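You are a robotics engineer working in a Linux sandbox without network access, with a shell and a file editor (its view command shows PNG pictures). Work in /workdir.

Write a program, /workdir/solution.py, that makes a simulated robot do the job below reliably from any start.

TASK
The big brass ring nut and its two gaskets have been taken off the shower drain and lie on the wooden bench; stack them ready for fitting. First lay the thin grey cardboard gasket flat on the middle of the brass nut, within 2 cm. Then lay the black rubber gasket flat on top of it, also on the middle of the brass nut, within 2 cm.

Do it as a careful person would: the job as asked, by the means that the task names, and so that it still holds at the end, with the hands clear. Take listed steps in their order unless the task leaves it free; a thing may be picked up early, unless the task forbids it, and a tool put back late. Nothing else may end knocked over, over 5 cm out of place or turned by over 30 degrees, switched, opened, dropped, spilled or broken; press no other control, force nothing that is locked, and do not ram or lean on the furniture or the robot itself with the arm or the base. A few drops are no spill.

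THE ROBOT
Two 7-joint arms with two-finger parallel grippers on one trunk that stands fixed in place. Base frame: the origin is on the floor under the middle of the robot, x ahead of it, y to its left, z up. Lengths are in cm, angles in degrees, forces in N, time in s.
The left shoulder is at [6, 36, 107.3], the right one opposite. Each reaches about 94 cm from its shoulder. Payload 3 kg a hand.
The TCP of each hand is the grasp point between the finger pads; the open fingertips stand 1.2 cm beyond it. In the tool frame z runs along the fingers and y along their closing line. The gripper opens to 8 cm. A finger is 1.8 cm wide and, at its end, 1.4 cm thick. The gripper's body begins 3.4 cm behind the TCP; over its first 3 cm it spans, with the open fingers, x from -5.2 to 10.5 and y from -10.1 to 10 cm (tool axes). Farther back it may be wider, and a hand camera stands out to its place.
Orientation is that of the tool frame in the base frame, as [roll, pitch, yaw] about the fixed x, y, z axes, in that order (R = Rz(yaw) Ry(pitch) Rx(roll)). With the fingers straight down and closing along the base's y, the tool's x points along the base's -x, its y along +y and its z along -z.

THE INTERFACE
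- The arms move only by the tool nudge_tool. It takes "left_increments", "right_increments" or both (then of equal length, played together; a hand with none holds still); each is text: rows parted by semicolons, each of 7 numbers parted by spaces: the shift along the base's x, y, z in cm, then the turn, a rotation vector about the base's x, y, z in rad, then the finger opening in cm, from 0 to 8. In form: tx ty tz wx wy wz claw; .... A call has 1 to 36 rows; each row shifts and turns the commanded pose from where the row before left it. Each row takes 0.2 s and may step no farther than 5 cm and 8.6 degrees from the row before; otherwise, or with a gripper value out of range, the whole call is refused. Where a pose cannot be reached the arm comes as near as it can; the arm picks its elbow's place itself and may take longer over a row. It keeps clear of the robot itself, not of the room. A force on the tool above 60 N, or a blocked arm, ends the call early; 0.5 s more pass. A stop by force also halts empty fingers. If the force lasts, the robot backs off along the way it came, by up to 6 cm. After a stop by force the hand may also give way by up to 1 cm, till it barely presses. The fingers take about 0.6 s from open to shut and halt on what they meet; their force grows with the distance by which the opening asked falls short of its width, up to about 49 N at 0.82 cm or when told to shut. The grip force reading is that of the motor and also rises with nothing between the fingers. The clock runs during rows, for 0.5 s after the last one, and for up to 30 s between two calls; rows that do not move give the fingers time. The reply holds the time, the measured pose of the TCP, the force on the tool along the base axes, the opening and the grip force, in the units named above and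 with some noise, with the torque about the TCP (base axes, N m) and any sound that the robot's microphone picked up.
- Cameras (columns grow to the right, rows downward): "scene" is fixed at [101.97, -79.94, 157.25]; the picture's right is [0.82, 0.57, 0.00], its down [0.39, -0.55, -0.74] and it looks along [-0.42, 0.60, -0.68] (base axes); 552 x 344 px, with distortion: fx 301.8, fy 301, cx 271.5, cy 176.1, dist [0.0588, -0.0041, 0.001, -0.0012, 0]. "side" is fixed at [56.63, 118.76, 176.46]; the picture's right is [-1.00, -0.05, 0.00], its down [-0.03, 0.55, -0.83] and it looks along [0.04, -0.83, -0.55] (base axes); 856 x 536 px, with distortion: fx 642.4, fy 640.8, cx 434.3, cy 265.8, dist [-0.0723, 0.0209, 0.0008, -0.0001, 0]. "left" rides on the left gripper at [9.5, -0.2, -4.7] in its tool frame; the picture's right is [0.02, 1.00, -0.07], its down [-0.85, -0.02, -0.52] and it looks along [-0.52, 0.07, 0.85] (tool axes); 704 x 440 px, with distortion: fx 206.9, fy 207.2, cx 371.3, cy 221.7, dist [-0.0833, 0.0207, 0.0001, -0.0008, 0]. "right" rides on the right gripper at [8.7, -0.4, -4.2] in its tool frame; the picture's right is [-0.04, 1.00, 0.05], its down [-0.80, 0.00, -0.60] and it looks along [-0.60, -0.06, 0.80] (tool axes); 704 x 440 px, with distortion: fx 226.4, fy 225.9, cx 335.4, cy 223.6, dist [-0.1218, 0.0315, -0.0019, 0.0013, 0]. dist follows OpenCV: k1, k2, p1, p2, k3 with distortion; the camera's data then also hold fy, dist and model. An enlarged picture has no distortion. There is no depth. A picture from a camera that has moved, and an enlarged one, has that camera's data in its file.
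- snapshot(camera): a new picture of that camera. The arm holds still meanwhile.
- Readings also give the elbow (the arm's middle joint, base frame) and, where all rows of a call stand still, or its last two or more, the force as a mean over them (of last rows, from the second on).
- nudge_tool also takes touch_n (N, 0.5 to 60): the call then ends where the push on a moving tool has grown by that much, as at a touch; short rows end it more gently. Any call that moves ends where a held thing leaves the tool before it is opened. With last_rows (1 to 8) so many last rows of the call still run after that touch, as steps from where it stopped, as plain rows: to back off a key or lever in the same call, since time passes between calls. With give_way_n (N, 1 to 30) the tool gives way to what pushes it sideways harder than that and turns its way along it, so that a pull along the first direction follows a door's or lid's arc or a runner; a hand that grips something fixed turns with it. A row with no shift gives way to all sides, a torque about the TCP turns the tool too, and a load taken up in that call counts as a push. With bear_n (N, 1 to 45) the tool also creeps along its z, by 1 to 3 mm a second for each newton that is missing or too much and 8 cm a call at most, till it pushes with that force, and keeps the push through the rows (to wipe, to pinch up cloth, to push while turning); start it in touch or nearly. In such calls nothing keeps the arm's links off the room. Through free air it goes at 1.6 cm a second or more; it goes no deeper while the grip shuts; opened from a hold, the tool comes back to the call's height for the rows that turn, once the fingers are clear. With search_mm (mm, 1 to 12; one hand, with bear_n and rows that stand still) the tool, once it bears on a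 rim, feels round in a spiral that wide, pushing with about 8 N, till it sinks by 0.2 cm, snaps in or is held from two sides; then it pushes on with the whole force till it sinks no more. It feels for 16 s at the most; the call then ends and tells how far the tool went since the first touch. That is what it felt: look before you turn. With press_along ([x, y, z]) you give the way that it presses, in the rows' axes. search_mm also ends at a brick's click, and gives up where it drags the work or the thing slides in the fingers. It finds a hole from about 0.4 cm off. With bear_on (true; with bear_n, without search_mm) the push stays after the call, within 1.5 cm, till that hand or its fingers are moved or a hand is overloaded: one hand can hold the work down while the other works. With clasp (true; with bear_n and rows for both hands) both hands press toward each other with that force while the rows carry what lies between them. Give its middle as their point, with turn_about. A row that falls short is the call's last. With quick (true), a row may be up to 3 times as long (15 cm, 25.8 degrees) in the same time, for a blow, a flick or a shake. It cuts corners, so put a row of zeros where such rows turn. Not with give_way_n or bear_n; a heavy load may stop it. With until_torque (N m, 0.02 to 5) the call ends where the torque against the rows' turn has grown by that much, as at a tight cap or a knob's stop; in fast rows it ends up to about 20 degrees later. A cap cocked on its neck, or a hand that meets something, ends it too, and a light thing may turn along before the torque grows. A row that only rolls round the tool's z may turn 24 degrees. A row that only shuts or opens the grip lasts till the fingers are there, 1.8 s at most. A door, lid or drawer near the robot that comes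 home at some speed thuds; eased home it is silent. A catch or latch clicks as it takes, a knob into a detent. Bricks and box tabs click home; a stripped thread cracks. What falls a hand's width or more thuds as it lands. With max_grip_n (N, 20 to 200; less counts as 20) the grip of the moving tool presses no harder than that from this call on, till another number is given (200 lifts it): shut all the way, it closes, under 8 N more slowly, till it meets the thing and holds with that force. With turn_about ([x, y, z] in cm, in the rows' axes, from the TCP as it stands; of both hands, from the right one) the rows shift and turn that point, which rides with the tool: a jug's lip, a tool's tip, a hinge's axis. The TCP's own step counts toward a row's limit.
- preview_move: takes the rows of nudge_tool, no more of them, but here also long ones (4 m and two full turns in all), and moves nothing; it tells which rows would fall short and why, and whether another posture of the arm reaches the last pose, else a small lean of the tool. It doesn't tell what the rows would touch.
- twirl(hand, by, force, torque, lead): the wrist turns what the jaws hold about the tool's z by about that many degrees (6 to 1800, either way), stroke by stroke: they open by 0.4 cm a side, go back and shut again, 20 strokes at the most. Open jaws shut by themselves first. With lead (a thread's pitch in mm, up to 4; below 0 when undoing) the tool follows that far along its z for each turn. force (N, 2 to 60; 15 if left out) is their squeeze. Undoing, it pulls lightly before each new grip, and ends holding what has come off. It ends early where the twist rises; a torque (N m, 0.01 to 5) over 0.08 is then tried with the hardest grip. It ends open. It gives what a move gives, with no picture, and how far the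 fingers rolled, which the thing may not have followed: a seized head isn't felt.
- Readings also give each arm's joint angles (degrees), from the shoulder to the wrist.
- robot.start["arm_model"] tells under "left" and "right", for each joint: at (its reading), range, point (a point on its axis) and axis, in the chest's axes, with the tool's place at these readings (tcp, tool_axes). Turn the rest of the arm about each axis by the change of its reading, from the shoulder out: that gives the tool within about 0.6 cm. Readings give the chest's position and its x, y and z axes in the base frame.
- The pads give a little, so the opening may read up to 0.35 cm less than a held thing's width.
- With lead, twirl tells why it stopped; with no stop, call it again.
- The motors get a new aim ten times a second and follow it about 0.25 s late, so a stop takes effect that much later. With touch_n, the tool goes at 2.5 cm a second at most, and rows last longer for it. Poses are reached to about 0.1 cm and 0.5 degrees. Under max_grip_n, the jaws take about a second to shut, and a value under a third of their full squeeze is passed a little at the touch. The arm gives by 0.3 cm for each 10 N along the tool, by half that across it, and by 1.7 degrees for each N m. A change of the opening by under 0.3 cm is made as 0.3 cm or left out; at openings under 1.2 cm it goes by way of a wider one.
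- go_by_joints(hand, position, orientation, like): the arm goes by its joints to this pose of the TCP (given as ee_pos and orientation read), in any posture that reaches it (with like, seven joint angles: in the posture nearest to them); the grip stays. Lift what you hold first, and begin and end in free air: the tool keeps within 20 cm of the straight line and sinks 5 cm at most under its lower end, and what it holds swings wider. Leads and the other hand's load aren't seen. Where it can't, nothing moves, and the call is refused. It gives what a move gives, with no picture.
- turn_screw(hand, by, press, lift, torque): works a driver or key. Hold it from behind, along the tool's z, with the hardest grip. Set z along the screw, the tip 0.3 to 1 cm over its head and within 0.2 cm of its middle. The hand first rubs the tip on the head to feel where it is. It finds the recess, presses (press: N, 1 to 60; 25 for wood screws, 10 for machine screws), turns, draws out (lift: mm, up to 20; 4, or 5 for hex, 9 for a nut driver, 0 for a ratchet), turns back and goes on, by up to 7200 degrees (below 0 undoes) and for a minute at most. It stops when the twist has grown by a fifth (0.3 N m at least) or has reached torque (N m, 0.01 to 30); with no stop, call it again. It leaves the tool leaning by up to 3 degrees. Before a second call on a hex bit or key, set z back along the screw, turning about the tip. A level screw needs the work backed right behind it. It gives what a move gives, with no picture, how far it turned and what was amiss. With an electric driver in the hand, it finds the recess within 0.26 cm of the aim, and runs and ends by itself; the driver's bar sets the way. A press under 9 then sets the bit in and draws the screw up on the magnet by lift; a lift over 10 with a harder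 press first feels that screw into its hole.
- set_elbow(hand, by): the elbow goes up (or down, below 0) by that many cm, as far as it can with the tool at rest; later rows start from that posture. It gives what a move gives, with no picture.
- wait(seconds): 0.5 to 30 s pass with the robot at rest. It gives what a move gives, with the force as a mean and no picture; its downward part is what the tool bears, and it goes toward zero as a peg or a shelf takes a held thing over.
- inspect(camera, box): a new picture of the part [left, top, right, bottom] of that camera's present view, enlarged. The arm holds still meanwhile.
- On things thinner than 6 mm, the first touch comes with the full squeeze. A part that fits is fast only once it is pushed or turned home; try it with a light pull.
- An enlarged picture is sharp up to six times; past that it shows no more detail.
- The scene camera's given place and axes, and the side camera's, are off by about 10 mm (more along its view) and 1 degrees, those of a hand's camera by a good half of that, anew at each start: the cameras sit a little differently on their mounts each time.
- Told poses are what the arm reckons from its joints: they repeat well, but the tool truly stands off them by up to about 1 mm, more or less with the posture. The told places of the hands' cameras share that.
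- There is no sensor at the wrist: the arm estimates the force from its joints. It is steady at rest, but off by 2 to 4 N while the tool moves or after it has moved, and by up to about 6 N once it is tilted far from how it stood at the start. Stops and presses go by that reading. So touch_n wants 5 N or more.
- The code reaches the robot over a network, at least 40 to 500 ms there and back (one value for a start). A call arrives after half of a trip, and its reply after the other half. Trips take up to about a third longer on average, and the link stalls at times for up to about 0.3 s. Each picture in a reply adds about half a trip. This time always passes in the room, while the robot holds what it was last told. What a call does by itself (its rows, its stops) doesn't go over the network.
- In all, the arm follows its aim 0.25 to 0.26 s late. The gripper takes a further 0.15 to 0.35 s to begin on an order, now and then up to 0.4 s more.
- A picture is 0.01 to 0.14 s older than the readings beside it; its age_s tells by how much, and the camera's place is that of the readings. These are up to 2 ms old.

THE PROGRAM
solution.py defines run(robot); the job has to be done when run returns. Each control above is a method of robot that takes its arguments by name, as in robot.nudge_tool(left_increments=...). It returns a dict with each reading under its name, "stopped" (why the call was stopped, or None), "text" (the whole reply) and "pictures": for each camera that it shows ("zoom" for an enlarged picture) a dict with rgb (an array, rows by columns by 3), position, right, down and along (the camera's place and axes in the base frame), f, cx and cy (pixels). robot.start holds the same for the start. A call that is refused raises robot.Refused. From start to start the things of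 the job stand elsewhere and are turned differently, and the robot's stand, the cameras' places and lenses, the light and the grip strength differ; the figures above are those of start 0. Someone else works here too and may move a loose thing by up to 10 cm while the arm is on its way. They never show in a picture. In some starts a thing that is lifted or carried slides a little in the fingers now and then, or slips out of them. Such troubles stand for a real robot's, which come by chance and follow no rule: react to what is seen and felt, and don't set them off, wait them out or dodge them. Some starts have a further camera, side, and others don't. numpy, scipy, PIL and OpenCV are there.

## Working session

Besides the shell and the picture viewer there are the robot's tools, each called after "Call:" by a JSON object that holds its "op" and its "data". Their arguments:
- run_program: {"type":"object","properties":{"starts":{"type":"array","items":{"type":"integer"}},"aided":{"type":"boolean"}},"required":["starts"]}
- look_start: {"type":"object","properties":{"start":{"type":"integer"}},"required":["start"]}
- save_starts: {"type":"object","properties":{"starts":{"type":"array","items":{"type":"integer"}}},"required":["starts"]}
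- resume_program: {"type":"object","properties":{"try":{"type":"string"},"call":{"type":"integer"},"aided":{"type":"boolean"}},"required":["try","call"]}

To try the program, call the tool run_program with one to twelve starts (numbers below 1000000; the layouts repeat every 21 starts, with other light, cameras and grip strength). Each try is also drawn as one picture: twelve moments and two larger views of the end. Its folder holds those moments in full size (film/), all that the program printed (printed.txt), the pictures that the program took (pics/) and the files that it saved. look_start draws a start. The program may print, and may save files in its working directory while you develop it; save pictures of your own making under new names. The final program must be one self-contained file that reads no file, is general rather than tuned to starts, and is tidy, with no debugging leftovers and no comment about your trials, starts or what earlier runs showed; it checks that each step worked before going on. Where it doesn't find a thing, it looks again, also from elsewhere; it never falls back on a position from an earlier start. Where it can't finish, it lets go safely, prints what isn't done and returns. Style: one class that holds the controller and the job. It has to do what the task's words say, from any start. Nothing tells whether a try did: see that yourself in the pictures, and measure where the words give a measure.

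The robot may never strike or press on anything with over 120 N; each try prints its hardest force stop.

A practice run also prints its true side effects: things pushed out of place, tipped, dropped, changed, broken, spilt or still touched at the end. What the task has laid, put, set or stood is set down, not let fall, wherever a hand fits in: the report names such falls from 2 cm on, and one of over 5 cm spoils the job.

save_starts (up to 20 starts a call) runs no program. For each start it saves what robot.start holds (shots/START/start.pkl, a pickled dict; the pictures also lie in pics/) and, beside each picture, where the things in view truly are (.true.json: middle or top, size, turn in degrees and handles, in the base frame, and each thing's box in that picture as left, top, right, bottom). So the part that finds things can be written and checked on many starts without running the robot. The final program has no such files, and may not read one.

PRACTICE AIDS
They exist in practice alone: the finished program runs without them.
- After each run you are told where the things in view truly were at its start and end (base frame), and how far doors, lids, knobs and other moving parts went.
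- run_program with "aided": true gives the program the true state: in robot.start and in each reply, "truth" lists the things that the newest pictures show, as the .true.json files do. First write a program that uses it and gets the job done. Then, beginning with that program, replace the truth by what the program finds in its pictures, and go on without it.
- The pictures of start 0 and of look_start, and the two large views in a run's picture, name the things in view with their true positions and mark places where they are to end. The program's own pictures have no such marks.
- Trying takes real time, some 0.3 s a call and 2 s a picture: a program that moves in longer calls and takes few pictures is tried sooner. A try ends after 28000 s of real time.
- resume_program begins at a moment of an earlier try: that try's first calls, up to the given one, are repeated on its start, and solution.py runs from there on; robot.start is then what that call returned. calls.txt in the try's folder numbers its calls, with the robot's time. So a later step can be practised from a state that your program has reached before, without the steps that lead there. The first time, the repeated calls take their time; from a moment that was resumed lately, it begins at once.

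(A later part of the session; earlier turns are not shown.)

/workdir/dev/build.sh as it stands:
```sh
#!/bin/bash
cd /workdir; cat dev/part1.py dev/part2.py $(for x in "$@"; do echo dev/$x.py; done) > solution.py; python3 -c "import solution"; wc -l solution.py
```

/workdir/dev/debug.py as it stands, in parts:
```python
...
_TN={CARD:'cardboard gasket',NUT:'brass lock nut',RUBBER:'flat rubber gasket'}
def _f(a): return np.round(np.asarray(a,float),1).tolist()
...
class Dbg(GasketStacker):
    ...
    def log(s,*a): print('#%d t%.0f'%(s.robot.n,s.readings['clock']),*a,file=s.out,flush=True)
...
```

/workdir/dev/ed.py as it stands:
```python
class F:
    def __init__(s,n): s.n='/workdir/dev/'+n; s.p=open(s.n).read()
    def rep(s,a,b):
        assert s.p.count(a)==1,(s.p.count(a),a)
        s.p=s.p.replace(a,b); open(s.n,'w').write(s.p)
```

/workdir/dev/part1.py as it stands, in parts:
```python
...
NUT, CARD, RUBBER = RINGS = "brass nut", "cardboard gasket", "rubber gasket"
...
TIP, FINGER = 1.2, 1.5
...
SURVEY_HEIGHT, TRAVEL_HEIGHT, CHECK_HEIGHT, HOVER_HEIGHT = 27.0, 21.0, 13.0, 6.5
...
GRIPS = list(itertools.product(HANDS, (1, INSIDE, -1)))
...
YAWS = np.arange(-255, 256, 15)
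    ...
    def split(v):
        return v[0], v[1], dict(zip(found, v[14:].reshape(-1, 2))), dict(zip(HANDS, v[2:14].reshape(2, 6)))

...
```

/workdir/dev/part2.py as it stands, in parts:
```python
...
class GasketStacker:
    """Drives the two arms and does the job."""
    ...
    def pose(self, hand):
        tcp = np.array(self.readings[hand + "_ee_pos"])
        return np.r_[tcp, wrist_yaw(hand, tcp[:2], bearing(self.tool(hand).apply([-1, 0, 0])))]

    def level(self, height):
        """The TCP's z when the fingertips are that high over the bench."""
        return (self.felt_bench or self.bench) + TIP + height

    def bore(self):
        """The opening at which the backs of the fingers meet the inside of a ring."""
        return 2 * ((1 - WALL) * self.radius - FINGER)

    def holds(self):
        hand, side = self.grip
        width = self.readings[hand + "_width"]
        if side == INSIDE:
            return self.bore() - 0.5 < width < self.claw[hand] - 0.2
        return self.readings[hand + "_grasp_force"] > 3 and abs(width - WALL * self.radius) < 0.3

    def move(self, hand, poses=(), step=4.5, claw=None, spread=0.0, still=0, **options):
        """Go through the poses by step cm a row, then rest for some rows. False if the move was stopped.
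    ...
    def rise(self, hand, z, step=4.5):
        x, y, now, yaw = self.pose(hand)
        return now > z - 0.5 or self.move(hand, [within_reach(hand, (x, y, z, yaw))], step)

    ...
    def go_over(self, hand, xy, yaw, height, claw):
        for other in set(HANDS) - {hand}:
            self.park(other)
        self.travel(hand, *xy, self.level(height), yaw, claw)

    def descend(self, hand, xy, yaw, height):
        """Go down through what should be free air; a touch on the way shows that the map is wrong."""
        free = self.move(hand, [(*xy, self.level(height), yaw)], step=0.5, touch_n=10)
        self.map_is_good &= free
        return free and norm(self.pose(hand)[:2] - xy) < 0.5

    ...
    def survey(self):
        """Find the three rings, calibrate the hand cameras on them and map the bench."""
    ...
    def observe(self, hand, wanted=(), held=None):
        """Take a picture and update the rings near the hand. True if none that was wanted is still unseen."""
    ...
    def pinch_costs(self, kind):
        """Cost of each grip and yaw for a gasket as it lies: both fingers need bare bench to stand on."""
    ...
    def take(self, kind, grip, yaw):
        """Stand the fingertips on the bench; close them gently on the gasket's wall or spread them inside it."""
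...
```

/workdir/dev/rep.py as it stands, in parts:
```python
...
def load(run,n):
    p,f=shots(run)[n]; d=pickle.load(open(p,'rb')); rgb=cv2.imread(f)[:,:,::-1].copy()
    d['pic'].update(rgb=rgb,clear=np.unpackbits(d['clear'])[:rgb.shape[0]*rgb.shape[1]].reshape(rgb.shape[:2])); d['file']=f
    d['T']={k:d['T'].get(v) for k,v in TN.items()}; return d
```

View /workdir/runs/028_start127/film.png

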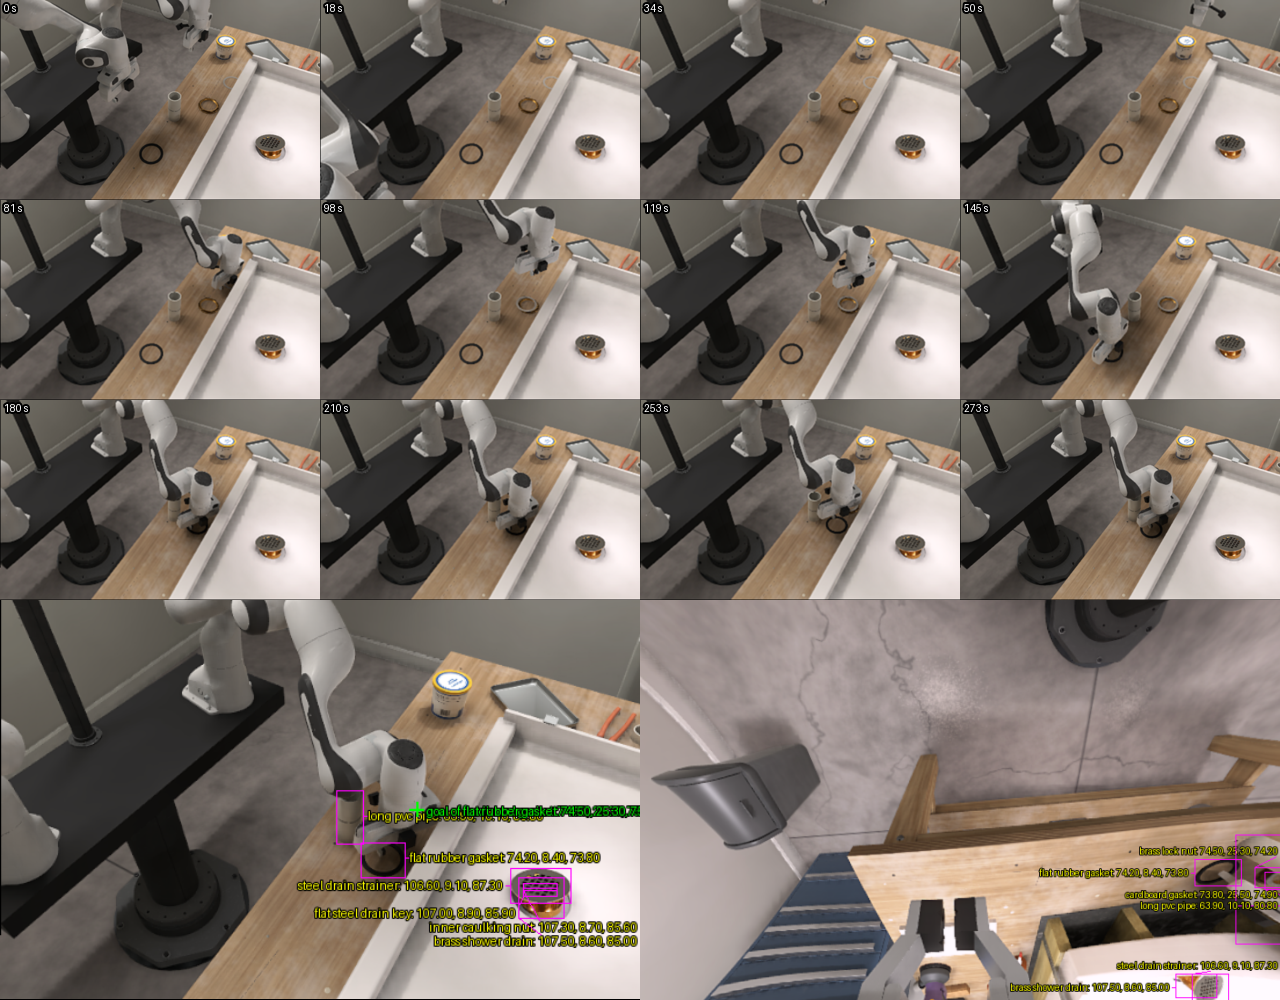

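```bash
cd /workdir; cat dev/exp3.py; grep -h "rubb" runs/020_start106/log.txt | cut -c1-200 | head -20; grep -o "flat rubber gasket[^;]*" -r shots/*/pics/*scene.true.json | head -2; python3 - <<'E'
import json,glob
for s in range(21):
    fs=glob.glob(f'/workdir/shots/{s}/**/*.true.json',recursive=True); d={}
    for f in fs:
        t=json.load(open(f)); t=t.get('things',t) if isinstance(t,dict) else t
        for x in t: d[x['name']]=x
    r=d.get('flat rubber gasket'); print(s,r and (r['centre'],r.get('turn'),r.get('size')))
E
```

```text
def run(robot):
    s=Dbg(robot); s.survey()
    for kind,ds in ((RUBBER,(0.1,0.3,0.6,1.0,1.5,0.6)),(CARD,(0.0,0.2,0.4))):
      grip,route=s.plan(kind,False); h=grip[0]; w0=2*(1-WALL)*s.radius-3.0
      s.go_over(h,s.places[kind],0,TRAVEL_HEIGHT,w0-1.5)
      for i,d in enumerate(ds):
        yaw=5*i-10
        s.move(h,[(*s.places[kind],s.level(HOVER_HEIGHT),yaw)]); s.observe(h,[kind]); s.log('SQ',d); xy=s.places[kind]
        doubt=0.7 if s.felt_bench else 2.6
        s.descend(h,xy,yaw,doubt); s.move(h,[(*xy,s.level(-doubt),yaw)],0.15,touch_n=6); s.move(h,still=3,bear_n=6)
        s.move(h,claw=w0+d,still=5,bear_n=6); s.felt_bench=s.pose(h)[2]-TIP
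        s.log('  pinch ask %.2f'%(w0+d),s.readings[h+'_width'],s.readings[h+'_grasp_force'])
        x,y=xy
        s.move(h,[(x,y,s.level(4),yaw)],1.2); s.observe(h,[],kind); s.log('  g',s.readings[h+'_grasp_force'],s.readings[h+'_width'])
        s.move(h,[(x,y+4,s.level(4),yaw),(x,y,s.level(4),yaw)]*2,3.2,still=5); s.observe(h,[],kind); s.log('  g',s.readings[h+'_grasp_force'],s.readings[h+'_width'])
        s.move(h,[(x,y,s.level(0.2),yaw)],1); s.move(h,claw=w0-1.5,still=3); s.rise(h,s.level(HOVER_HEIGHT))
#32 t52 map z 73.25 R 5.10 {'bras': [74.5, 25.3], 'card': [77.6, 47.1], 'rubb': [66.3, -12.2]} strip [3.0, 56.0, 86.0] [[63.2, 66.0, 6.2, 11.0, 0.0], [64.0, 10.2, 3.0, 15.2, 0.0]] cpu 6.9
#83 t161 PLAN rubb  ('left', 0) 16 [66.1, -12.7, 0.3, -15.0] -> [76.9, 10.4, 0.3, 30.0] top 0 edge 9.4 cpu 0.2
#87 t172   see@6 rubb [66.4, -12.2] s0.00 sc0.96 [err 0.12 h0.2 tilt0]
#97 t195   see@13 bras [74.6, 25.3] s0.00 sc0.47 [err 0.17 h0.6 tilt0] | card [74.5, 25.1] s0.01 sc0.91 [err 0.18 h1.3 tilt0] | rubb [76.9, 10.4] s0.01 sc0.96 [err 0.09 h0.2 tilt0]
#97 t195 PLAN rubb  ('left', 0) 11 [76.9, 10.4, 0.3, -30.0] -> [74.6, 25.3, 1.4, -15.0] top 1 edge 19.9 cpu 0.2
#101 t206   see@6 bras [74.6, 25.3] s0.00 sc0.00 [err 0.17 h0.6 tilt0] | rubb [77.0, 10.3] s0.01 sc0.89 [err 0.09 h0.2 tilt0]
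#110 t226   see@13 bras [74.6, 25.1] s0.00 sc0.00 [err 0.15 h0.6 tilt0] | card [74.4, 25.3] s0.04 sc0.92 [err 0.07 h1.3 tilt0] | rubb [75.9, 10.2] s0.00 sc0.97 [err 0.06 h0.2 tilt0]
#110 t226 PLAN rubb  ('left', -1) 2 [75.4, 10.2, 0.3, 15.0] -> [75.5, 8.7, 0.3, 15.0] top 0 edge 19.9 cpu 0.1
#114 t236   see@7 rubb [75.8, 10.3] s0.00 sc0.93 [err 0.12 h0.2 tilt0]
#124 t252   see@13 bras [74.7, 25.3] s0.00 sc0.58 [err 0.21 h0.6 tilt0] | card [74.5, 25.1] s0.00 sc0.92 [err 0.18 h1.3 tilt0] | rubb [75.6, 8.6] s0.01 sc0.95 [err 0.06 h0.2 tilt0]
#124 t252 PLAN rubb  ('left', 0) 2 [75.5, 8.9, 0.3, 30.0] -> [77.0, 10.4, 0.3, 30.0] top 0 edge 19.9 cpu 0.2
#128 t261   see@6 rubb [75.6, 8.6] s0.01 sc0.94 [err 0.14 h0.2 tilt0]
#138 t282   see@13 bras [74.7, 25.3] s0.00 sc0.47 [err 0.21 h0.6 tilt0] | card [74.5, 25.1] s0.01 sc0.90 [err 0.17 h1.3 tilt0] | rubb [77.0, 10.4] s0.02 sc0.94 [err 0.07 h0.2 tilt0]
#138 t282 PLAN rubb  ('left', 0) 11 [76.9, 10.4, 0.3, -30.0] -> [74.7, 25.3, 1.4, -15.0] top 1 edge 19.9 cpu 0.2
#142 t292   see@7 bras [74.7, 25.3] s0.00 sc0.00 [err 0.21 h0.6 tilt0] | rubb [77.0, 10.4] s0.00 sc0.90 [err 0.15 h0.2 tilt0]
#149 t308   see@3 bras [74.7, 25.3] s0.00 sc0.00 [err 0.21 h0.6 tilt0] | card [74.5, 25.3] s0.01 sc0.00 [err 0.05 h1.3 tilt0] | rubb(held) [74.6, 25.3] s0.00 sc0.31 [err 0.17 h3.1 tilt1]
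#153 t314   see@13 bras [74.6, 25.2] s0.00 sc0.00 [err 0.07 h0.6 tilt0] | card [74.6, 25.2] s0.01 sc0.00 [err 0.16 h1.3 tilt0] | rubb [74.6, 25.4] s0.00 sc0.91 [err 0.08 h1.5 tilt0]
shots/0/pics/000_scene.true.json:flat rubber gasket", "centre": [73.7, -51.6, 84.4], "size": [11.5, 11.5, 0.4], "yaw": -110.0, "tilt": 0, "foot_top_z": [84.3, 84.6], "box": [227, 270, 273, 315]}]}
shots/1/pics/000_scene.true.json:flat rubber gasket", "centre": [66.3, -12.2, 73.8], "size": [10.2, 10.2, 0.3], "yaw": -113.0, "tilt": 0, "foot_top_z": [73.6, 73.9], "box": [269, 251, 318, 294]}, {"name": "long pvc pipe", "centre": [63.9, 10.1, 80.8], "size": [5.8, 5.6, 14.3], "yaw": 47.0, "tilt": 0, "foot_top_z": [73.6, 87.9], "box": [306, 145, 333, 205]}, {"name": "lid", "centre": [63.5, 66.4, 83.7], "size": [11.2, 11.2, 0.9], "yaw": -104.0, "tilt": 0, "foot_top_z": [83.2, 84.1], "box": [355, 55, 388, 72]}, {"name": "washing soda tub", "centre": [63.5, 66.4, 78.7], "size": [10.4, 10.4, 10.2], "yaw": -104.0, "tilt": 0, "foot_top_z": [73.6, 83.8], "box": [354, 67, 386, 96]}]}
0 ([73.7, -51.6, 84.4], None, [11.5, 11.5, 0.4])
1 ([66.3, -12.2, 73.8], None, [10.2, 10.2, 0.3])
2 ([63.2, -11.4, 74.0], None, [10.2, 10.2, 0.3])
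3 ([61.0, 3.0, 80.4], None, [11.0, 11.0, 0.4])
4 ([60.2, -28.5, 85.0], None, [11.5, 11.5, 0.4])
5 ([58.1, -13.7, 75.3], None, [10.2, 10.2, 0.3])
6 ([64.8, -39.5, 76.3], None, [10.4, 10.4, 0.3])
7 ([77.0, -34.6, 75.7], None, [10.2, 10.2, 0.3])
8 ([67.6, -3.4, 73.8], None, [10.0, 10.0, 0.3])
9 ([66.9, -11.5, 80.9], None, [11.1, 11.1, 0.4])
10 ([65.1, -33.2, 75.1], None, [10.2, 10.2, 0.3])
11 ([73.1, -44.6, 75.7], None, [10.3, 10.3, 0.3])
12 ([68.9, 4.7, 75.8], None, [10.3, 10.3, 0.3])
13 ([74.5, -33.4, 72.8], None, [10.1, 10.1, 0.3])
14 ([75.0, -11.3, 82.1], None, [11.2, 11.2, 0.4])
15 ([79.4, -30.3, 72.3], None, [9.9, 9.9, 0.3])
16 ([63.5, -62.5, 81.7], None, [11.1, 11.1, 0.4])
17 ([70.1, -0.2, 81.0], None, [11.2, 11.2, 0.4])
18 ([72.2, -36.4, 80.6], None, [11.0, 11.0, 0.4])
19 ([75.9, -9.3, 82.7], None, [11.4, 11.4, 0.4])
20 ([63.4, -40.3, 82.9], None, [11.2, 11.2, 0.4])
```

```bash
cd /workdir; cat > dev/exp7.py <<'E'
def run(robot):
    s=Dbg(robot); s.survey(); kind=RUBBER
    cost=s.pinch_costs(kind); g=min((1,4),key=lambda g:-(cost[g]<150).sum()); h=GRIPS[g][0]
    yaws=YAWS[cost[g]<150]; runs=np.split(yaws,np.where(np.diff(yaws)>15)[0]+1); yaws=max(runs,key=len)
    yaws=np.arange(yaws[0],yaws[-1]+1,6)[:32]; xy=s.places[kind]
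    s.go_over(h,xy,yaws[0],TRAVEL_HEIGHT,2.4); s.descend(h,xy,yaws[0],HOVER_HEIGHT); s.observe(h,[kind])
    def truth():
        t=s.readings.get('truth') or []
        if isinstance(t,dict): t=t.get('things',[])
        return {x['name']:x for x in t}.get(_TN[kind])
    for yaw in yaws:
        s.move(h,[(*s.places[kind],s.level(3),yaw)]); t=truth()
        if t: s.places[kind]=np.array(t['centre'][:2])
        ok=GasketStacker.take(s,kind,GRIPS[g],yaw); w=s.readings[h+'_width']
        up=s.rise(h,s.level(2),1.2); t2=truth()
        s.log('T yaw %d rel %s take %d w %.2f -> %.2f ask %.2f %s'%(yaw,t and (yaw-t['yaw'])%180,ok,w,s.readings[h+'_width'],s.claw[h],'HELD' if s.grip and s.holds() else 'LOST'),t2 and (t2['centre'],t2['tilt']))
        s.move(h,[(*xy,s.level(0.2),yaw)],1); s.move(h,claw=2.4,still=3); s.grip=None; s.rise(h,s.level(3))
E
dev/build.sh debug exp7
```

```text
1000 solution.py
```

Call:
{"op": "run_program", "data": {"starts": [2,3,4,6,127,20], "aided": true}}

```text
start 2: the program ran to its end; ended at 642 s after 323 calls; force stops 0; side effects: none; picture: runs/029_start2/film.png
truly, at the start (base frame, cm): cardboard gasket middle [58.2, 48.0, 74.0], turned 42.0 degrees; brass lock nut middle [70.3, 14.4, 74.5], turned 69.0 degrees; flat rubber gasket middle [63.2, -11.4, 74.0], turned -122.0 degrees; medium pvc pipe middle [58.9, 27.5, 79.6], turned 111.0 degrees; long pvc pipe middle [67.9, -29.5, 81.0], turned -36.0 degrees; measuring jug middle [61.9, 72.2, 80.7], turned 89.0 degrees
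truly, at the end (base frame, cm): cardboard gasket middle [58.2, 48.0, 74.0], turned 42.0 degrees; brass lock nut middle [70.3, 14.4, 74.5], turned 69.0 degrees; flat rubber gasket middle [63.2, -11.5, 74.0], turned -113.0 degrees; long pvc pipe middle [67.9, -29.5, 81.0], turned -36.0 degrees; medium pvc pipe middle [58.9, 27.5, 79.6], turned 111.0 degrees

start 3: the program ran to its end; ended at 764 s after 323 calls; force stops 0; side effects: none; picture: runs/029_start3/film.png
truly, at the start (base frame, cm): cardboard gasket middle [68.7, 34.2, 80.3], turned 123.0 degrees; brass lock nut middle [76.8, 8.1, 80.9], turned 102.0 degrees; flat rubber gasket middle [61.0, 3.0, 80.4], turned -101.0 degrees; measuring jug middle [58.4, 58.9, 87.4], turned 147.0 degrees; long pvc pipe middle [57.1, 20.4, 87.9], turned -30.0 degrees
truly, at the end (base frame, cm): cardboard gasket middle [68.7, 34.2, 80.3], turned 123.0 degrees; brass lock nut middle [76.8, 8.1, 80.9], turned 102.0 degrees; flat rubber gasket middle [61.0, 3.0, 80.4], turned -80.0 degrees; long pvc pipe middle [57.1, 20.4, 87.9], turned -30.0 degrees

start 4: the program crashed; ended at 62 s after 32 calls; force stops 0; side effects: none; picture: runs/029_start4/film.png
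truly, at the start (base frame, cm): cardboard gasket middle [37.0, 29.9, 84.9], turned -73.0 degrees; brass lock nut middle [38.2, 4.2, 85.5], turned 5.0 degrees; flat rubber gasket middle [60.2, -28.5, 85.0], turned 1.0 degrees; long pvc pipe middle [55.8, 20.3, 92.9], turned 23.0 degrees; lid middle [47.1, 55.7, 96.2], turned -30.0 degrees; washing soda tub middle [47.1, 55.7, 90.6], turned -30.0 degrees; measuring jug middle [52.3, -56.8, 93.0], turned 165.0 degrees; ribbed rubber pipe seal middle [88.3, 13.4, 96.6], turned -110.0 degrees; red nozzle cap middle [87.2, -45.6, 87.7], turned -87.0 degrees; brass shower drain middle [88.8, 13.3, 97.7], turned -110.0 degrees; inner caulking nut middle [89.1, 13.3, 98.4], turned -110.0 degrees; steel drain strainer middle [90.0, 13.1, 100.3], turned -110.0 degrees; flat steel drain key middle [89.8, 13.1, 98.8], turned -101.0 degrees
truly, at the end (base frame, cm): cardboard gasket middle [37.0, 29.9, 84.9], turned -73.0 degrees; brass lock nut middle [38.2, 4.2, 85.5], turned 5.0 degrees; flat rubber gasket middle [60.2, -28.5, 85.0], turned 1.0 degrees; long pvc pipe middle [55.8, 20.3, 92.9], turned 23.0 degrees; measuring jug middle [52.3, -56.8, 93.0], turned 165.0 degrees; ribbed rubber pipe seal middle [88.3, 13.4, 96.6], turned -110.0 degrees; brass shower drain middle [88.8, 13.3, 97.7], turned -110.0 degrees; inner caulking nut middle [89.1, 13.3, 98.4], turned -110.0 degrees; steel drain strainer middle [90.0, 13.1, 100.3], turned -110.0 degrees; flat steel drain key middle [89.8, 13.1, 98.8], turned -101.0 degrees
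Traceback (most recent call last):
  File "solution.py", line 988, in run
    yaws=np.arange(yaws[0],yaws[-1]+1,6)[:32]; xy=s.places[kind]
                   ~~~~^^^
IndexError: index 0 is out of bounds for axis 0 with size 0

start 6: the program ran to its end; ended at 705 s after 324 calls; force stops 0; side effects: none; picture: runs/029_start6/film.png
truly, at the start (base frame, cm): cardboard gasket middle [60.4, 20.2, 76.2], turned 157.0 degrees; brass lock nut middle [71.7, -13.4, 76.8], turned -105.0 degrees; flat rubber gasket middle [64.8, -39.5, 76.3], turned -44.0 degrees; medium pvc pipe middle [76.3, 4.3, 82.0], turned -107.0 degrees; long pvc pipe middle [78.1, -28.3, 83.5], turned -40.0 degrees
truly, at the end (base frame, cm): cardboard gasket middle [60.4, 20.2, 76.2], turned 157.0 degrees; brass lock nut middle [71.7, -13.4, 76.8], turned -105.0 degrees; flat rubber gasket middle [64.2, -39.6, 76.3], turned -44.0 degrees; long pvc pipe middle [78.1, -28.3, 83.5], turned -40.0 degrees; red nozzle cap middle [106.9, -45.5, 78.8], turned -86.0 degrees; glued solid-surface test panel middle [99.3, -64.7, 76.8], turned -99.0 degrees

start 127: the program ran to its end; ended at 687 s after 323 calls; force stops 0; side effects: none; picture: runs/029_start127/film.png
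truly, at the start (base frame, cm): cardboard gasket middle [77.6, 47.1, 73.7], turned -119.0 degrees; brass lock nut middle [74.5, 25.3, 74.2], turned 135.0 degrees; flat rubber gasket middle [66.3, -12.2, 73.8], turned -113.0 degrees; long pvc pipe middle [63.9, 10.1, 80.8], turned 47.0 degrees; lid middle [63.5, 66.4, 83.7], turned -104.0 degrees; washing soda tub middle [63.5, 66.4, 78.7], turned -104.0 degrees
truly, at the end (base frame, cm): cardboard gasket middle [77.6, 47.1, 73.7], turned -119.0 degrees; brass lock nut middle [74.5, 25.3, 74.2], turned 135.0 degrees; flat rubber gasket middle [66.3, -12.4, 73.8], turned -94.0 degrees; long pvc pipe middle [63.9, 10.1, 80.8], turned 47.0 degrees

start 20: the program ran to its end; ended at 665 s after 324 calls; force stops 0; side effects: none; picture: runs/029_start20/film.png
truly, at the start (base frame, cm): cardboard gasket middle [61.7, 24.3, 82.8], turned -176.0 degrees; brass lock nut middle [78.8, -17.7, 83.4], turned -13.0 degrees; flat rubber gasket middle [63.4, -40.3, 82.9], turned -82.0 degrees; long pvc pipe middle [70.0, 9.5, 90.6], turned -81.0 degrees; long pvc pipe middle [80.7, 0.9, 90.6], turned 139.0 degrees; lid middle [78.4, 35.8, 93.9], turned -102.0 degrees; washing soda tub middle [78.4, 35.8, 88.4], turned -102.0 degrees
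truly, at the end (base frame, cm): cardboard gasket middle [61.7, 24.3, 82.8], turned -176.0 degrees; brass lock nut middle [78.8, -17.7, 83.4], turned -13.0 degrees; flat rubber gasket middle [63.4, -40.0, 82.9], turned -100.0 degrees; long pvc pipe middle [80.7, 0.9, 90.6], turned 139.0 degrees
```

```bash
cd /workdir; grep -c HELD runs/029*/log.txt; grep "LOST\|STOP" runs/029*/log.txt | cut -c1-200; grep " T " runs/029_start127/log.txt | cut -c1-120
```

```text
runs/029_start127/log.txt:30
runs/029_start2/log.txt:30
runs/029_start20/log.txt:31
runs/029_start3/log.txt:31
runs/029_start4/log.txt:0
runs/029_start6/log.txt:30
runs/029_start127/log.txt:#131 t277 T yaw -150 rel 143.0 take 1 w 5.21 -> 5.71 ask 5.71 LOST ([66.9, -13.2, 73.8], 0)
runs/029_start127/log.txt:#275 t585 T yaw -54 rel 42.0 take 1 w 5.25 -> 5.74 ask 5.71 LOST ([65.6, -12.7, 73.8], 0)
runs/029_start2/log.txt:#131 t264 T yaw -165 rel 142.0 take 1 w 5.15 -> 5.66 ask 5.70 LOST ([63.5, -12.3, 74.0], 0)
runs/029_start2/log.txt:#257 t512 T yaw -81 rel 41.0 take 1 w 5.15 -> 5.66 ask 5.70 LOST ([62.3, -11.6, 74.0], 0)
runs/029_start20/log.txt:#231 t478 T yaw 36 rel 142.0 take 1 w 5.97 -> 6.48 ask 6.53 LOST ([62.4, -39.3, 82.9], 0)
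runs/029_start3/log.txt:#140 t335 T yaw -144 rel 143.0 take 1 w 5.81 -> 6.32 ask 6.33 LOST ([62.0, 1.6, 80.5], 0)
runs/029_start6/log.txt:#51 t115 T yaw -84 rel 140.0 take 1 w 5.44 -> 5.89 ask 5.86 LOST ([65.4, -39.3, 76.3], 0)
runs/029_start6/log.txt:#321 t699 T yaw 96 rel 141.0 take 1 w 5.41 -> 5.86 ask 5.86 LOST ([64.2, -39.6, 76.3], 0)
#41 t88 T yaw -210 rel 83.0 take 1 w 5.21 -> 5.21 ask 5.71 HELD ([66.3, -12.1, 75.3], 0)
#50 t107 T yaw -204 rel 89.0 take 1 w 5.31 -> 5.31 ask 5.71 HELD ([66.1, -12.2, 75.2], 0)
#59 t126 T yaw -198 rel 96.0 take 1 w 5.21 -> 5.21 ask 5.71 HELD ([66.2, -12.3, 75.1], 1)
#68 t145 T yaw -192 rel 102.0 take 1 w 5.28 -> 5.28 ask 5.71 HELD ([66.3, -12.1, 75.0], 0)
#77 t165 T yaw -186 rel 114.0 take 1 w 5.21 -> 5.21 ask 5.71 HELD ([66.2, -12.3, 75.3], 0)
#86 t184 T yaw -180 rel 121.0 take 1 w 5.25 -> 5.25 ask 5.71 HELD ([66.2, -12.3, 75.2], 0)
#95 t203 T yaw -174 rel 127.0 take 1 w 5.21 -> 5.25 ask 5.71 HELD ([66.1, -12.3, 75.1], 1)
#104 t218 T yaw -168 rel 137.0 take 1 w 5.35 -> 5.35 ask 5.71 HELD ([66.2, -12.3, 75.1], 4)
#113 t237 T yaw -162 rel 138.0 take 1 w 5.28 -> 5.28 ask 5.71 HELD ([66.0, -12.3, 75.1], 5)
#122 t257 T yaw -156 rel 138.0 take 1 w 5.28 -> 5.28 ask 5.71 HELD ([66.4, -12.4, 75.1], 0)
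#131 t277 T yaw -150 rel 143.0 take 1 w 5.21 -> 5.71 ask 5.71 LOST ([66.9, -13.2, 73.8], 0)
#140 t296 T yaw -144 rel 146.0 take 1 w 5.21 -> 5.21 ask 5.71 HELD ([67.0, -13.2, 75.3], 0)
#149 t316 T yaw -138 rel 152.0 take 1 w 5.28 -> 5.28 ask 5.71 HELD ([66.3, -12.3, 75.4], 1)
#158 t335 T yaw -132 rel 158.0 take 1 w 5.21 -> 5.21 ask 5.71 HELD ([66.2, -12.4, 75.3], 1)
#167 t354 T yaw -126 rel 165.0 take 1 w 5.25 -> 5.25 ask 5.71 HELD ([66.2, -12.3, 75.3], 0)
#176 t373 T yaw -120 rel 170.0 take 1 w 5.21 -> 5.21 ask 5.71 HELD ([66.4, -12.4, 75.2], 0)
#185 t392 T yaw -114 rel 176.0 take 1 w 5.28 -> 5.28 ask 5.71 HELD ([66.3, -12.3, 75.2], 0)
#194 t412 T yaw -108 rel 7.0 take 1 w 5.21 -> 5.21 ask 5.71 HELD ([66.3, -12.4, 75.1], 0)
#203 t431 T yaw -102 rel 12.0 take 1 w 5.25 -> 5.25 ask 5.71 HELD ([66.2, -12.4, 75.3], 0)
#212 t451 T yaw -96 rel 22.0 take 1 w 5.21 -> 5.21 ask 5.71 HELD ([66.4, -12.3, 75.2], 0)
#221 t470 T yaw -90 rel 28.0 take 1 w 5.25 -> 5.28 ask 5.71 HELD ([66.3, -12.3, 75.2], 1)
#230 t489 T yaw -84 rel 34.0 take 1 w 5.21 -> 5.25 ask 5.71 HELD ([66.3, -12.4, 75.3], 1)
#239 t508 T yaw -78 rel 34.0 take 1 w 5.25 -> 5.25 ask 5.71 HELD ([66.2, -12.5, 75.2], 1)
#248 t527 T yaw -72 rel 36.0 take 1 w 5.21 -> 5.21 ask 5.71 HELD ([66.3, -12.3, 75.1], 2)
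#257 t546 T yaw -66 rel 48.0 take 1 w 5.28 -> 5.28 ask 5.71 HELD ([66.3, -12.5, 75.2], 1)
#266 t566 T yaw -60 rel 51.0 take 1 w 5.21 -> 5.21 ask 5.71 HELD ([66.3, -12.3, 75.0], 4)
#275 t585 T yaw -54 rel 42.0 take 1 w 5.25 -> 5.74 ask 5.71 LOST ([65.6, -12.7, 73.8], 0)
#284 t605 T yaw -48 rel 48.0 take 1 w 5.25 -> 5.28 ask 5.71 HELD ([65.0, -13.2, 75.1], 3)
#293 t624 T yaw -42 rel 47.0 take 1 w 5.28 -> 5.28 ask 5.71 HELD ([65.8, -11.9, 75.1], 12)
#302 t644 T yaw -36 rel 51.0 take 1 w 5.21 -> 5.21 ask 5.71 HELD ([66.1, -12.2, 75.2], 1)
#311 t663 T yaw -30 rel 57.0 take 1 w 5.21 -> 5.21 ask 5.71 HELD ([66.1, -12.3, 75.1], 1)
#320 t682 T yaw -24 rel 69.0 take 1 w 5.21 -> 5.21 ask 5.71 HELD ([65.9, -12.1, 75.1], 0)
```

```bash
cd /workdir; grep -h "SQ\|pinch ask" runs/019*/log.txt | cut -d' ' -f3- | paste - - | head -30
cat > dev/exp8.py <<'E'
def run(robot):
    s=Dbg(robot); s.survey(); kind=RUBBER
    cost=s.pinch_costs(kind); g=min((1,4),key=lambda g:-(cost[g]<150).sum()); h=GRIPS[g][0]
    yaws=YAWS[cost[g]<150]; runs=np.split(yaws,np.where(np.diff(yaws)>15)[0]+1); yaws=max(runs,key=len)
    mid=yaws.mean(); xy=s.places[kind]
    s.go_over(h,xy,mid,TRAVEL_HEIGHT,2.4); s.descend(h,xy,mid,HOVER_HEIGHT); s.observe(h,[kind])
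    def truth():
        t=s.readings.get('truth') or []
        if isinstance(t,dict): t=t.get('things',[])
        return {x['name']:x for x in t}.get(_TN[kind])
    for i in range(30):
        var='ABCDE'[i%5]; t=truth(); d=(0,1,-1)[i%3]
        yaw=min([t['yaw']+r+d+180*k for r in (41,141) for k in range(-3,4)],key=lambda y:abs(y-mid))
        p=np.array(t['centre'][:2]); s.move(h,[(*p,s.level(3),yaw)])
        doubt=0.7 if s.felt_bench else 2.6
        s.descend(h,p,yaw,doubt); s.move(h,[(*p,s.level(-doubt),yaw)],0.15,touch_n=6); s.move(h,still=3,bear_n=8)
        s.felt_bench=s.pose(h)[2]-TIP
        over=dict(A=0.7,B=0.38,C=0.7,D=1.5,E=0.7)[var]
        if var=='E':
            s.move(h,[(*p,s.level(0.3),yaw)]); s.move(h,claw=s.bore()+over,still=5,max_grip_n=20)
        else: s.move(h,claw=s.bore()+over,still=5,max_grip_n=20,bear_n=8)
        w=s.readings[h+'_width']
        if var=='C': s.move(h,claw=w+0.1,still=4,bear_n=8)
        w1=s.readings[h+'_width']
        up=s.rise(h,s.level(2),1.2); t2=truth()
        s.log('T %s rel %s w %.2f %.2f -> %.2f ask %.2f %s'%(var,(yaw-t['yaw'])%180,w,w1,s.readings[h+'_width'],s.claw[h],'HELD' if t2['centre'][2]>t['centre'][2]+0.6 else 'LOST'),_f(np.array(t2['centre'])-t['centre']),t2['tilt'])
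        s.move(h,[(*xy,s.level(0.2),yaw)],1); s.move(h,claw=2.4,still=3); s.grip=None; s.rise(h,s.level(3))
E
dev/build.sh debug exp8
```

```text
SQ 0.1	  pinch ask 6.15 6.09 0.1
SQ 0.3	  pinch ask 6.35 6.12 0.1
SQ 0.6	  pinch ask 6.65 6.19 0.1
SQ 1.0	  pinch ask 7.05 6.26 0.1
SQ 1.5	  pinch ask 7.55 6.47 0.1
SQ 0.6	  pinch ask 6.65 6.23 0.2
SQ 0.0	  pinch ask 6.05 6.05 0.1
SQ 0.2	  pinch ask 6.25 6.12 0.0
SQ 0.4	  pinch ask 6.45 6.19 0.2
SQ 0.1	  pinch ask 5.23 5.12 0.1
SQ 0.3	  pinch ask 5.43 5.2 0.1
SQ 0.6	  pinch ask 5.73 5.25 0.0
SQ 1.0	  pinch ask 6.13 5.37 0.0
SQ 1.5	  pinch ask 6.63 5.36 0.1
SQ 0.6	  pinch ask 5.73 5.29 0.0
SQ 0.0	  pinch ask 5.13 5.08 0.0
SQ 0.2	  pinch ask 5.33 5.17 0.0
SQ 0.4	  pinch ask 5.53 5.53 0.0
SQ 0.1	  pinch ask 6.05 5.95 0.0
SQ 0.3	  pinch ask 6.25 6.0 0.2
SQ 0.6	  pinch ask 6.55 6.06 0.0
SQ 1.0	  pinch ask 6.95 6.16 0.1
SQ 1.5	  pinch ask 7.45 6.16 0.1
SQ 0.6	  pinch ask 6.55 6.06 0.1
SQ 0.0	  pinch ask 5.95 5.95 0.1
SQ 0.2	  pinch ask 6.15 6.0 0.0
SQ 0.4	  pinch ask 6.35 6.04 0.0
1010 solution.py
```

Call:
{"op": "run_program", "data": {"starts": [2,3,6,127,20], "aided": true}}

```text
start 2: the program ran to its end; ended at 620 s after 317 calls; force stops 0; side effects: none; picture: runs/030_start2/film.png
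truly, at the start (base frame, cm): cardboard gasket middle [58.2, 48.0, 74.0], turned 42.0 degrees; brass lock nut middle [70.3, 14.4, 74.5], turned 69.0 degrees; flat rubber gasket middle [63.2, -11.4, 74.0], turned -122.0 degrees; medium pvc pipe middle [58.9, 27.5, 79.6], turned 111.0 degrees; long pvc pipe middle [67.9, -29.5, 81.0], turned -36.0 degrees; measuring jug middle [61.9, 72.2, 80.7], turned 89.0 degrees
truly, at the end (base frame, cm): cardboard gasket middle [58.2, 48.0, 74.0], turned 42.0 degrees; brass lock nut middle [70.3, 14.4, 74.5], turned 69.0 degrees; flat rubber gasket middle [66.9, -10.8, 74.0], turned 143.0 degrees; long pvc pipe middle [67.9, -29.5, 81.0], turned -36.0 degrees; medium pvc pipe middle [58.9, 27.5, 79.6], turned 111.0 degrees

start 3: the program ran to its end; ended at 713 s after 317 calls; force stops 0; side effects: none; picture: runs/030_start3/film.png
truly, at the start (base frame, cm): cardboard gasket middle [68.7, 34.2, 80.3], turned 123.0 degrees; brass lock nut middle [76.8, 8.1, 80.9], turned 102.0 degrees; flat rubber gasket middle [61.0, 3.0, 80.4], turned -101.0 degrees; measuring jug middle [58.4, 58.9, 87.4], turned 147.0 degrees; long pvc pipe middle [57.1, 20.4, 87.9], turned -30.0 degrees
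truly, at the end (base frame, cm): cardboard gasket middle [68.7, 34.2, 80.3], turned 123.0 degrees; brass lock nut middle [76.8, 8.1, 80.9], turned 102.0 degrees; flat rubber gasket middle [58.1, -1.2, 80.3], turned -133.0 degrees; long pvc pipe middle [57.1, 20.4, 87.9], turned -30.0 degrees

start 6: the program ran to its end; ended at 703 s after 318 calls; force stops 0; side effects: none; picture: runs/030_start6/film.png
truly, at the start (base frame, cm): cardboard gasket middle [60.4, 20.2, 76.2], turned 157.0 degrees; brass lock nut middle [71.7, -13.4, 76.8], turned -105.0 degrees; flat rubber gasket middle [64.8, -39.5, 76.3], turned -44.0 degrees; medium pvc pipe middle [76.3, 4.3, 82.0], turned -107.0 degrees; long pvc pipe middle [78.1, -28.3, 83.5], turned -40.0 degrees
truly, at the end (base frame, cm): cardboard gasket middle [60.4, 20.2, 76.2], turned 157.0 degrees; brass lock nut middle [71.7, -13.4, 76.8], turned -105.0 degrees; flat rubber gasket middle [69.8, -40.5, 76.3], turned -71.0 degrees; long pvc pipe middle [78.1, -28.3, 83.5], turned -40.0 degrees; red nozzle cap middle [106.9, -45.5, 78.8], turned -86.0 degrees; glued solid-surface test panel middle [99.3, -64.7, 76.8], turned -99.0 degrees

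start 127: the program ran to its end; ended at 583 s after 345 calls; force stops 0; side effects: none; picture: runs/030_start127/film.png
truly, at the start (base frame, cm): cardboard gasket middle [77.6, 47.1, 73.7], turned -119.0 degrees; brass lock nut middle [74.5, 25.3, 74.2], turned 135.0 degrees; flat rubber gasket middle [66.3, -12.2, 73.8], turned -113.0 degrees; long pvc pipe middle [63.9, 10.1, 80.8], turned 47.0 degrees; lid middle [63.5, 66.4, 83.7], turned -104.0 degrees; washing soda tub middle [63.5, 66.4, 78.7], turned -104.0 degrees
truly, at the end (base frame, cm): cardboard gasket middle [77.6, 47.1, 73.7], turned -119.0 degrees; brass lock nut middle [74.5, 25.3, 74.2], turned 135.0 degrees; flat rubber gasket middle [71.6, -21.1, 73.8], turned -128.0 degrees; long pvc pipe middle [63.9, 10.1, 80.8], turned 47.0 degrees

start 20: the program ran to its end; ended at 627 s after 318 calls; force stops 0; side effects: none; picture: runs/030_start20/film.png
truly, at the start (base frame, cm): cardboard gasket middle [61.7, 24.3, 82.8], turned -176.0 degrees; brass lock nut middle [78.8, -17.7, 83.4], turned -13.0 degrees; flat rubber gasket middle [63.4, -40.3, 82.9], turned -82.0 degrees; long pvc pipe middle [70.0, 9.5, 90.6], turned -81.0 degrees; long pvc pipe middle [80.7, 0.9, 90.6], turned 139.0 degrees; lid middle [78.4, 35.8, 93.9], turned -102.0 degrees; washing soda tub middle [78.4, 35.8, 88.4], turned -102.0 degrees
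truly, at the end (base frame, cm): cardboard gasket middle [61.7, 24.3, 82.8], turned -176.0 degrees; brass lock nut middle [78.8, -17.7, 83.4], turned -13.0 degrees; flat rubber gasket middle [63.3, -41.8, 82.9], turned -30.0 degrees; long pvc pipe middle [80.7, 0.9, 90.6], turned 139.0 degrees
```

```bash
cd /workdir; for v in A B C D E; do echo $v $(grep -h " T $v" runs/030*/log.txt | grep -c HELD) / $(grep -h " T $v" runs/030*/log.txt | wc -l); done; grep STOP runs/030*/log.txt | cut -c1-200; grep -h " T " runs/030_start127/log.txt runs/030_start3/log.txt | cut -d' ' -f4- | sort
```

```text
A 8 / 30
B 15 / 30
C 7 / 30
D 9 / 30
E 6 / 30
A rel 142.0 w 5.86 5.86 -> 6.29 ask 6.33 LOST [-0.8, -0.5, -0.3] 7
A rel 40.0 w 5.68 5.68 -> 5.68 ask 5.71 LOST [0.0, 0.0, 0.0] 0
A rel 40.0 w 5.71 5.71 -> 5.71 ask 5.71 LOST [0.0, 0.0, 0.0] 0
A rel 40.0 w 5.84 5.84 -> 5.85 ask 6.33 HELD [0.1, 0.0, 1.3] 8
A rel 40.0 w 5.84 5.84 -> 6.34 ask 6.33 LOST [-1.6, -0.6, 0.0] 0
A rel 41.0 w 5.25 5.25 -> 5.71 ask 5.71 LOST [-4.0, -7.2, 0.5] 5
A rel 41.0 w 5.74 5.74 -> 5.74 ask 5.71 LOST [0.0, 0.0, 0.0] 0
A rel 41.0 w 5.82 5.82 -> 6.34 ask 6.33 LOST [-2.0, -0.8, 0.4] 4
A rel 41.0 w 5.84 5.84 -> 6.38 ask 6.33 LOST [-0.7, -0.2, 0.0] 0
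A rel 42.0 w 5.68 5.68 -> 5.68 ask 5.71 LOST [0.0, 0.0, 0.0] 0
A rel 42.0 w 5.74 5.74 -> 5.74 ask 5.71 LOST [0.0, 0.0, 0.0] 0
A rel 42.0 w 5.88 5.88 -> 5.88 ask 6.33 HELD [-0.1, 0.0, 1.4] 7
B rel 140.0 w 5.79 5.79 -> 6.01 ask 6.01 LOST [0.2, 0.1, 0.0] 1
B rel 142.0 w 5.12 5.12 -> 5.38 ask 5.39 LOST [-1.0, 0.5, 0.0] 0
B rel 40.0 w 5.38 5.38 -> 5.38 ask 5.39 LOST [0.0, 0.0, 0.0] 0
B rel 40.0 w 5.45 5.45 -> 5.45 ask 5.39 LOST [0.0, 0.0, 0.0] 0
B rel 40.0 w 5.73 5.73 -> 5.75 ask 6.01 HELD [-0.1, 0.0, 1.4] 7
B rel 41.0 w 5.35 5.35 -> 5.35 ask 5.39 LOST [0.0, 0.0, 0.0] 0
B rel 41.0 w 5.41 5.41 -> 5.41 ask 5.39 LOST [0.0, 0.0, 0.0] 0
B rel 41.0 w 5.73 5.73 -> 5.75 ask 6.01 HELD [-0.1, 0.0, 1.3] 14
B rel 41.0 w 5.75 5.75 -> 5.76 ask 6.01 HELD [0.0, 0.1, 1.4] 12
B rel 42.0 w 5.35 5.35 -> 5.35 ask 5.39 LOST [0.0, 0.0, 0.0] 0
B rel 42.0 w 5.75 5.75 -> 5.75 ask 6.01 HELD [0.0, 0.0, 1.4] 1
B rel 42.0 w 5.75 5.75 -> 6.04 ask 6.01 LOST [-1.2, -0.4, 0.0] 1
C rel 140.0 w 5.21 5.21 -> 5.45 ask 5.31 LOST [-1.1, -0.1, 0.0] 0
C rel 141.0 w 5.85 5.85 -> 5.90 ask 5.95 LOST [0.1, 0.5, 0.0] 0
C rel 40.0 w 5.74 5.74 -> 5.74 ask 5.84 LOST [0.0, 0.0, 0.0] 0
C rel 40.0 w 5.82 5.82 -> 5.92 ask 5.92 LOST [-0.8, -0.2, 0.0] 0
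C rel 40.0 w 5.85 5.85 -> 5.95 ask 5.95 LOST [-2.0, -0.8, 0.0] 2
C rel 41.0 w 5.68 5.68 -> 5.68 ask 5.78 LOST [0.0, 0.0, 0.0] 0
C rel 41.0 w 5.74 5.74 -> 5.74 ask 5.84 LOST [0.0, 0.0, 0.0] 0
C rel 41.0 w 5.85 5.85 -> 5.86 ask 5.95 HELD [0.0, 0.0, 1.4] 7
C rel 42.0 w 5.68 5.68 -> 5.68 ask 5.78 LOST [0.0, 0.0, 0.0] 0
C rel 42.0 w 5.71 5.71 -> 5.71 ask 5.81 LOST [0.0, 0.0, 0.0] 0
C rel 42.0 w 5.84 5.84 -> 5.85 ask 5.94 HELD [0.0, 0.1, 1.4] 8
C rel 42.0 w 5.85 5.85 -> 5.86 ask 5.95 HELD [0.0, 0.0, 1.5] 10
D rel 141.0 w 5.45 5.45 -> 6.50 ask 6.51 LOST [9.2, -2.6, 0.0] 0
D rel 142.0 w 6.04 6.04 -> 7.10 ask 7.13 LOST [3.4, -0.6, 0.1] 0
D rel 40.0 w 5.97 5.97 -> 7.16 ask 7.13 LOST [-4.9, -3.3, -0.1] 1
D rel 40.0 w 5.98 5.98 -> 7.11 ask 7.13 LOST [-1.1, -0.7, 0.0] 0
D rel 40.0 w 6.50 6.50 -> 6.50 ask 6.51 LOST [0.0, 0.0, 0.0] 0
D rel 40.0 w 6.53 6.53 -> 6.53 ask 6.51 LOST [0.0, 0.0, 0.0] 0
D rel 41.0 w 6.01 6.01 -> 6.10 ask 7.13 HELD [0.0, 0.0, 1.4] 15
D rel 41.0 w 6.07 6.07 -> 6.08 ask 7.13 HELD [-0.1, 0.1, 1.7] 14
D rel 41.0 w 6.47 6.47 -> 6.47 ask 6.51 LOST [0.0, 0.0, 0.0] 0
D rel 42.0 w 6.02 6.02 -> 6.08 ask 7.13 HELD [-0.1, 0.0, 1.5] 12
D rel 42.0 w 6.53 6.53 -> 6.53 ask 6.51 LOST [0.0, 0.0, 0.0] 0
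D rel 42.0 w 6.53 6.53 -> 6.53 ask 6.51 LOST [0.0, 0.0, 0.0] 0
E rel 141.0 w 6.29 6.29 -> 6.29 ask 6.33 LOST [0.2, 0.2, 0.0] 2
E rel 40.0 w 5.74 5.74 -> 5.74 ask 5.71 LOST [0.0, 0.0, 0.0] 0
E rel 40.0 w 5.74 5.74 -> 5.74 ask 5.71 LOST [0.0, 0.0, 0.0] 0
E rel 40.0 w 5.82 5.82 -> 6.32 ask 6.33 LOST [-0.6, 0.0, 0.0] 0
E rel 40.0 w 5.82 5.82 -> 6.32 ask 6.33 LOST [-0.9, 0.0, -0.1] 0
E rel 41.0 w 5.71 5.71 -> 5.71 ask 5.71 LOST [0.0, 0.0, 0.0] 0
E rel 41.0 w 5.74 5.74 -> 5.74 ask 5.71 LOST [0.0, 0.0, 0.0] 0
E rel 41.0 w 5.86 5.86 -> 5.86 ask 6.33 HELD [0.0, 0.1, 1.6] 6
E rel 42.0 w 5.68 5.68 -> 5.68 ask 5.71 LOST [0.0, 0.0, 0.0] 0
E rel 42.0 w 5.71 5.71 -> 5.71 ask 5.71 LOST [0.0, 0.0, 0.0] 0
E rel 42.0 w 5.88 5.88 -> 5.88 ask 6.33 HELD [0.0, 0.1, 1.6] 8
E rel 42.0 w 5.89 5.89 -> 5.89 ask 6.33 HELD [-0.1, 0.0, 1.7] 9
```

```bash
cd /workdir
cat > dev/st8.py <<'E'
import sys,glob,re,collections,numpy as np
D=collections.defaultdict(list)
for f in glob.glob(f'/workdir/runs/{sys.argv[1]}*/log.txt'):
    for l in open(f):
        m=re.search(r'T (\w) rel (\S+) w (\S+) (\S+) -> (\S+) ask (\S+) (\w+) (\[.*\]) (\d+)',l)
        if m and m[8]!='[0.0, 0.0, 0.0]': D[m[1]].append((m[7]=='HELD',float(m[6])-float(m[3]),float(m[6])-float(m[5]),np.hypot(*eval(m[8])[:2]),int(m[9])))
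        elif m: D[m[1]+'0'].append((0,float(m[6])-float(m[3]),0,0,0))
        if 'STOP' in l: print(f[-22:],l[:160])
for k in sorted(D):
    a=np.array(D[k],float); h=a[:,0]>0; r=lambda x:(x.min().round(2),np.median(x).round(2),x.max().round(2)) if len(x) else None
    print(k,int(h.sum()),'/',len(a),'deficit',*r(a[:,1]),'| held',*(r(a[h,2]) or ()),'| lost',*(r(a[~h,2]) or ()),'| moved',*(r(a[~h,3]) or ()),'| tilt',*(r(a[h,4]) or ()))
E
python3 dev/st8.py 030; cd dev; python3 - <<'E'
from ed import F
f=F('exp8.py')
f.rep("dict(A=0.7,B=0.38,C=0.7,D=1.5,E=0.7)","dict(A=0.05,B=0.12,C=0.19,D=0.26,E=0.33)")
f=F('exp8.py'); f.rep("if var=='E':","if 0:")
f=F('exp8.py'); f.rep("if var=='C':","if 0:")
E
./build.sh debug exp8
```

```text
A 8 / 25 deficit 0.43 0.49 0.56 | held 0.4 0.49 0.53 | lost -0.06 -0.01 0.05 | moved 0.63 1.1 8.24 | tilt 3.0 7.5 19.0
A0 0 / 5 deficit -0.03 0.0 0.03 | held | lost 0.0 0.0 0.0 | moved 0.0 0.0 0.0 | tilt
B 15 / 25 deficit 0.21 0.27 0.33 | held 0.21 0.26 0.3 | lost -0.05 0.0 0.03 | moved 0.22 0.75 1.26 | tilt 0.0 4.0 18.0
B0 0 / 5 deficit -0.06 0.01 0.04 | held | lost 0.0 0.0 0.0 | moved 0.0 0.0 0.0 | tilt
C 7 / 25 deficit 0.1 0.1 0.1 | held 0.07 0.09 0.1 | lost -0.48 -0.02 0.05 | moved 0.51 0.86 2.67 | tilt 3.0 8.0 18.0
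C0 0 / 5 deficit 0.1 0.1 0.1 | held | lost 0.0 0.0 0.0 | moved 0.0 0.0 0.0 | tilt
D 9 / 25 deficit 0.91 1.15 1.27 | held 0.91 1.05 1.18 | lost -0.05 0.01 0.05 | moved 0.89 2.0 9.56 | tilt 7.0 14.0 21.0
D0 0 / 5 deficit -0.02 -0.02 0.04 | held | lost 0.0 0.0 0.0 | moved 0.0 0.0 0.0 | tilt
E 6 / 24 deficit 0.04 0.51 0.56 | held 0.43 0.46 0.52 | lost -0.06 0.01 0.05 | moved 0.28 0.91 1.84 | tilt 1.0 7.0 11.0
E0 0 / 6 deficit -0.03 -0.02 0.03 | held | lost 0.0 0.0 0.0 | moved 0.0 0.0 0.0 | tilt
1010 solution.py
```

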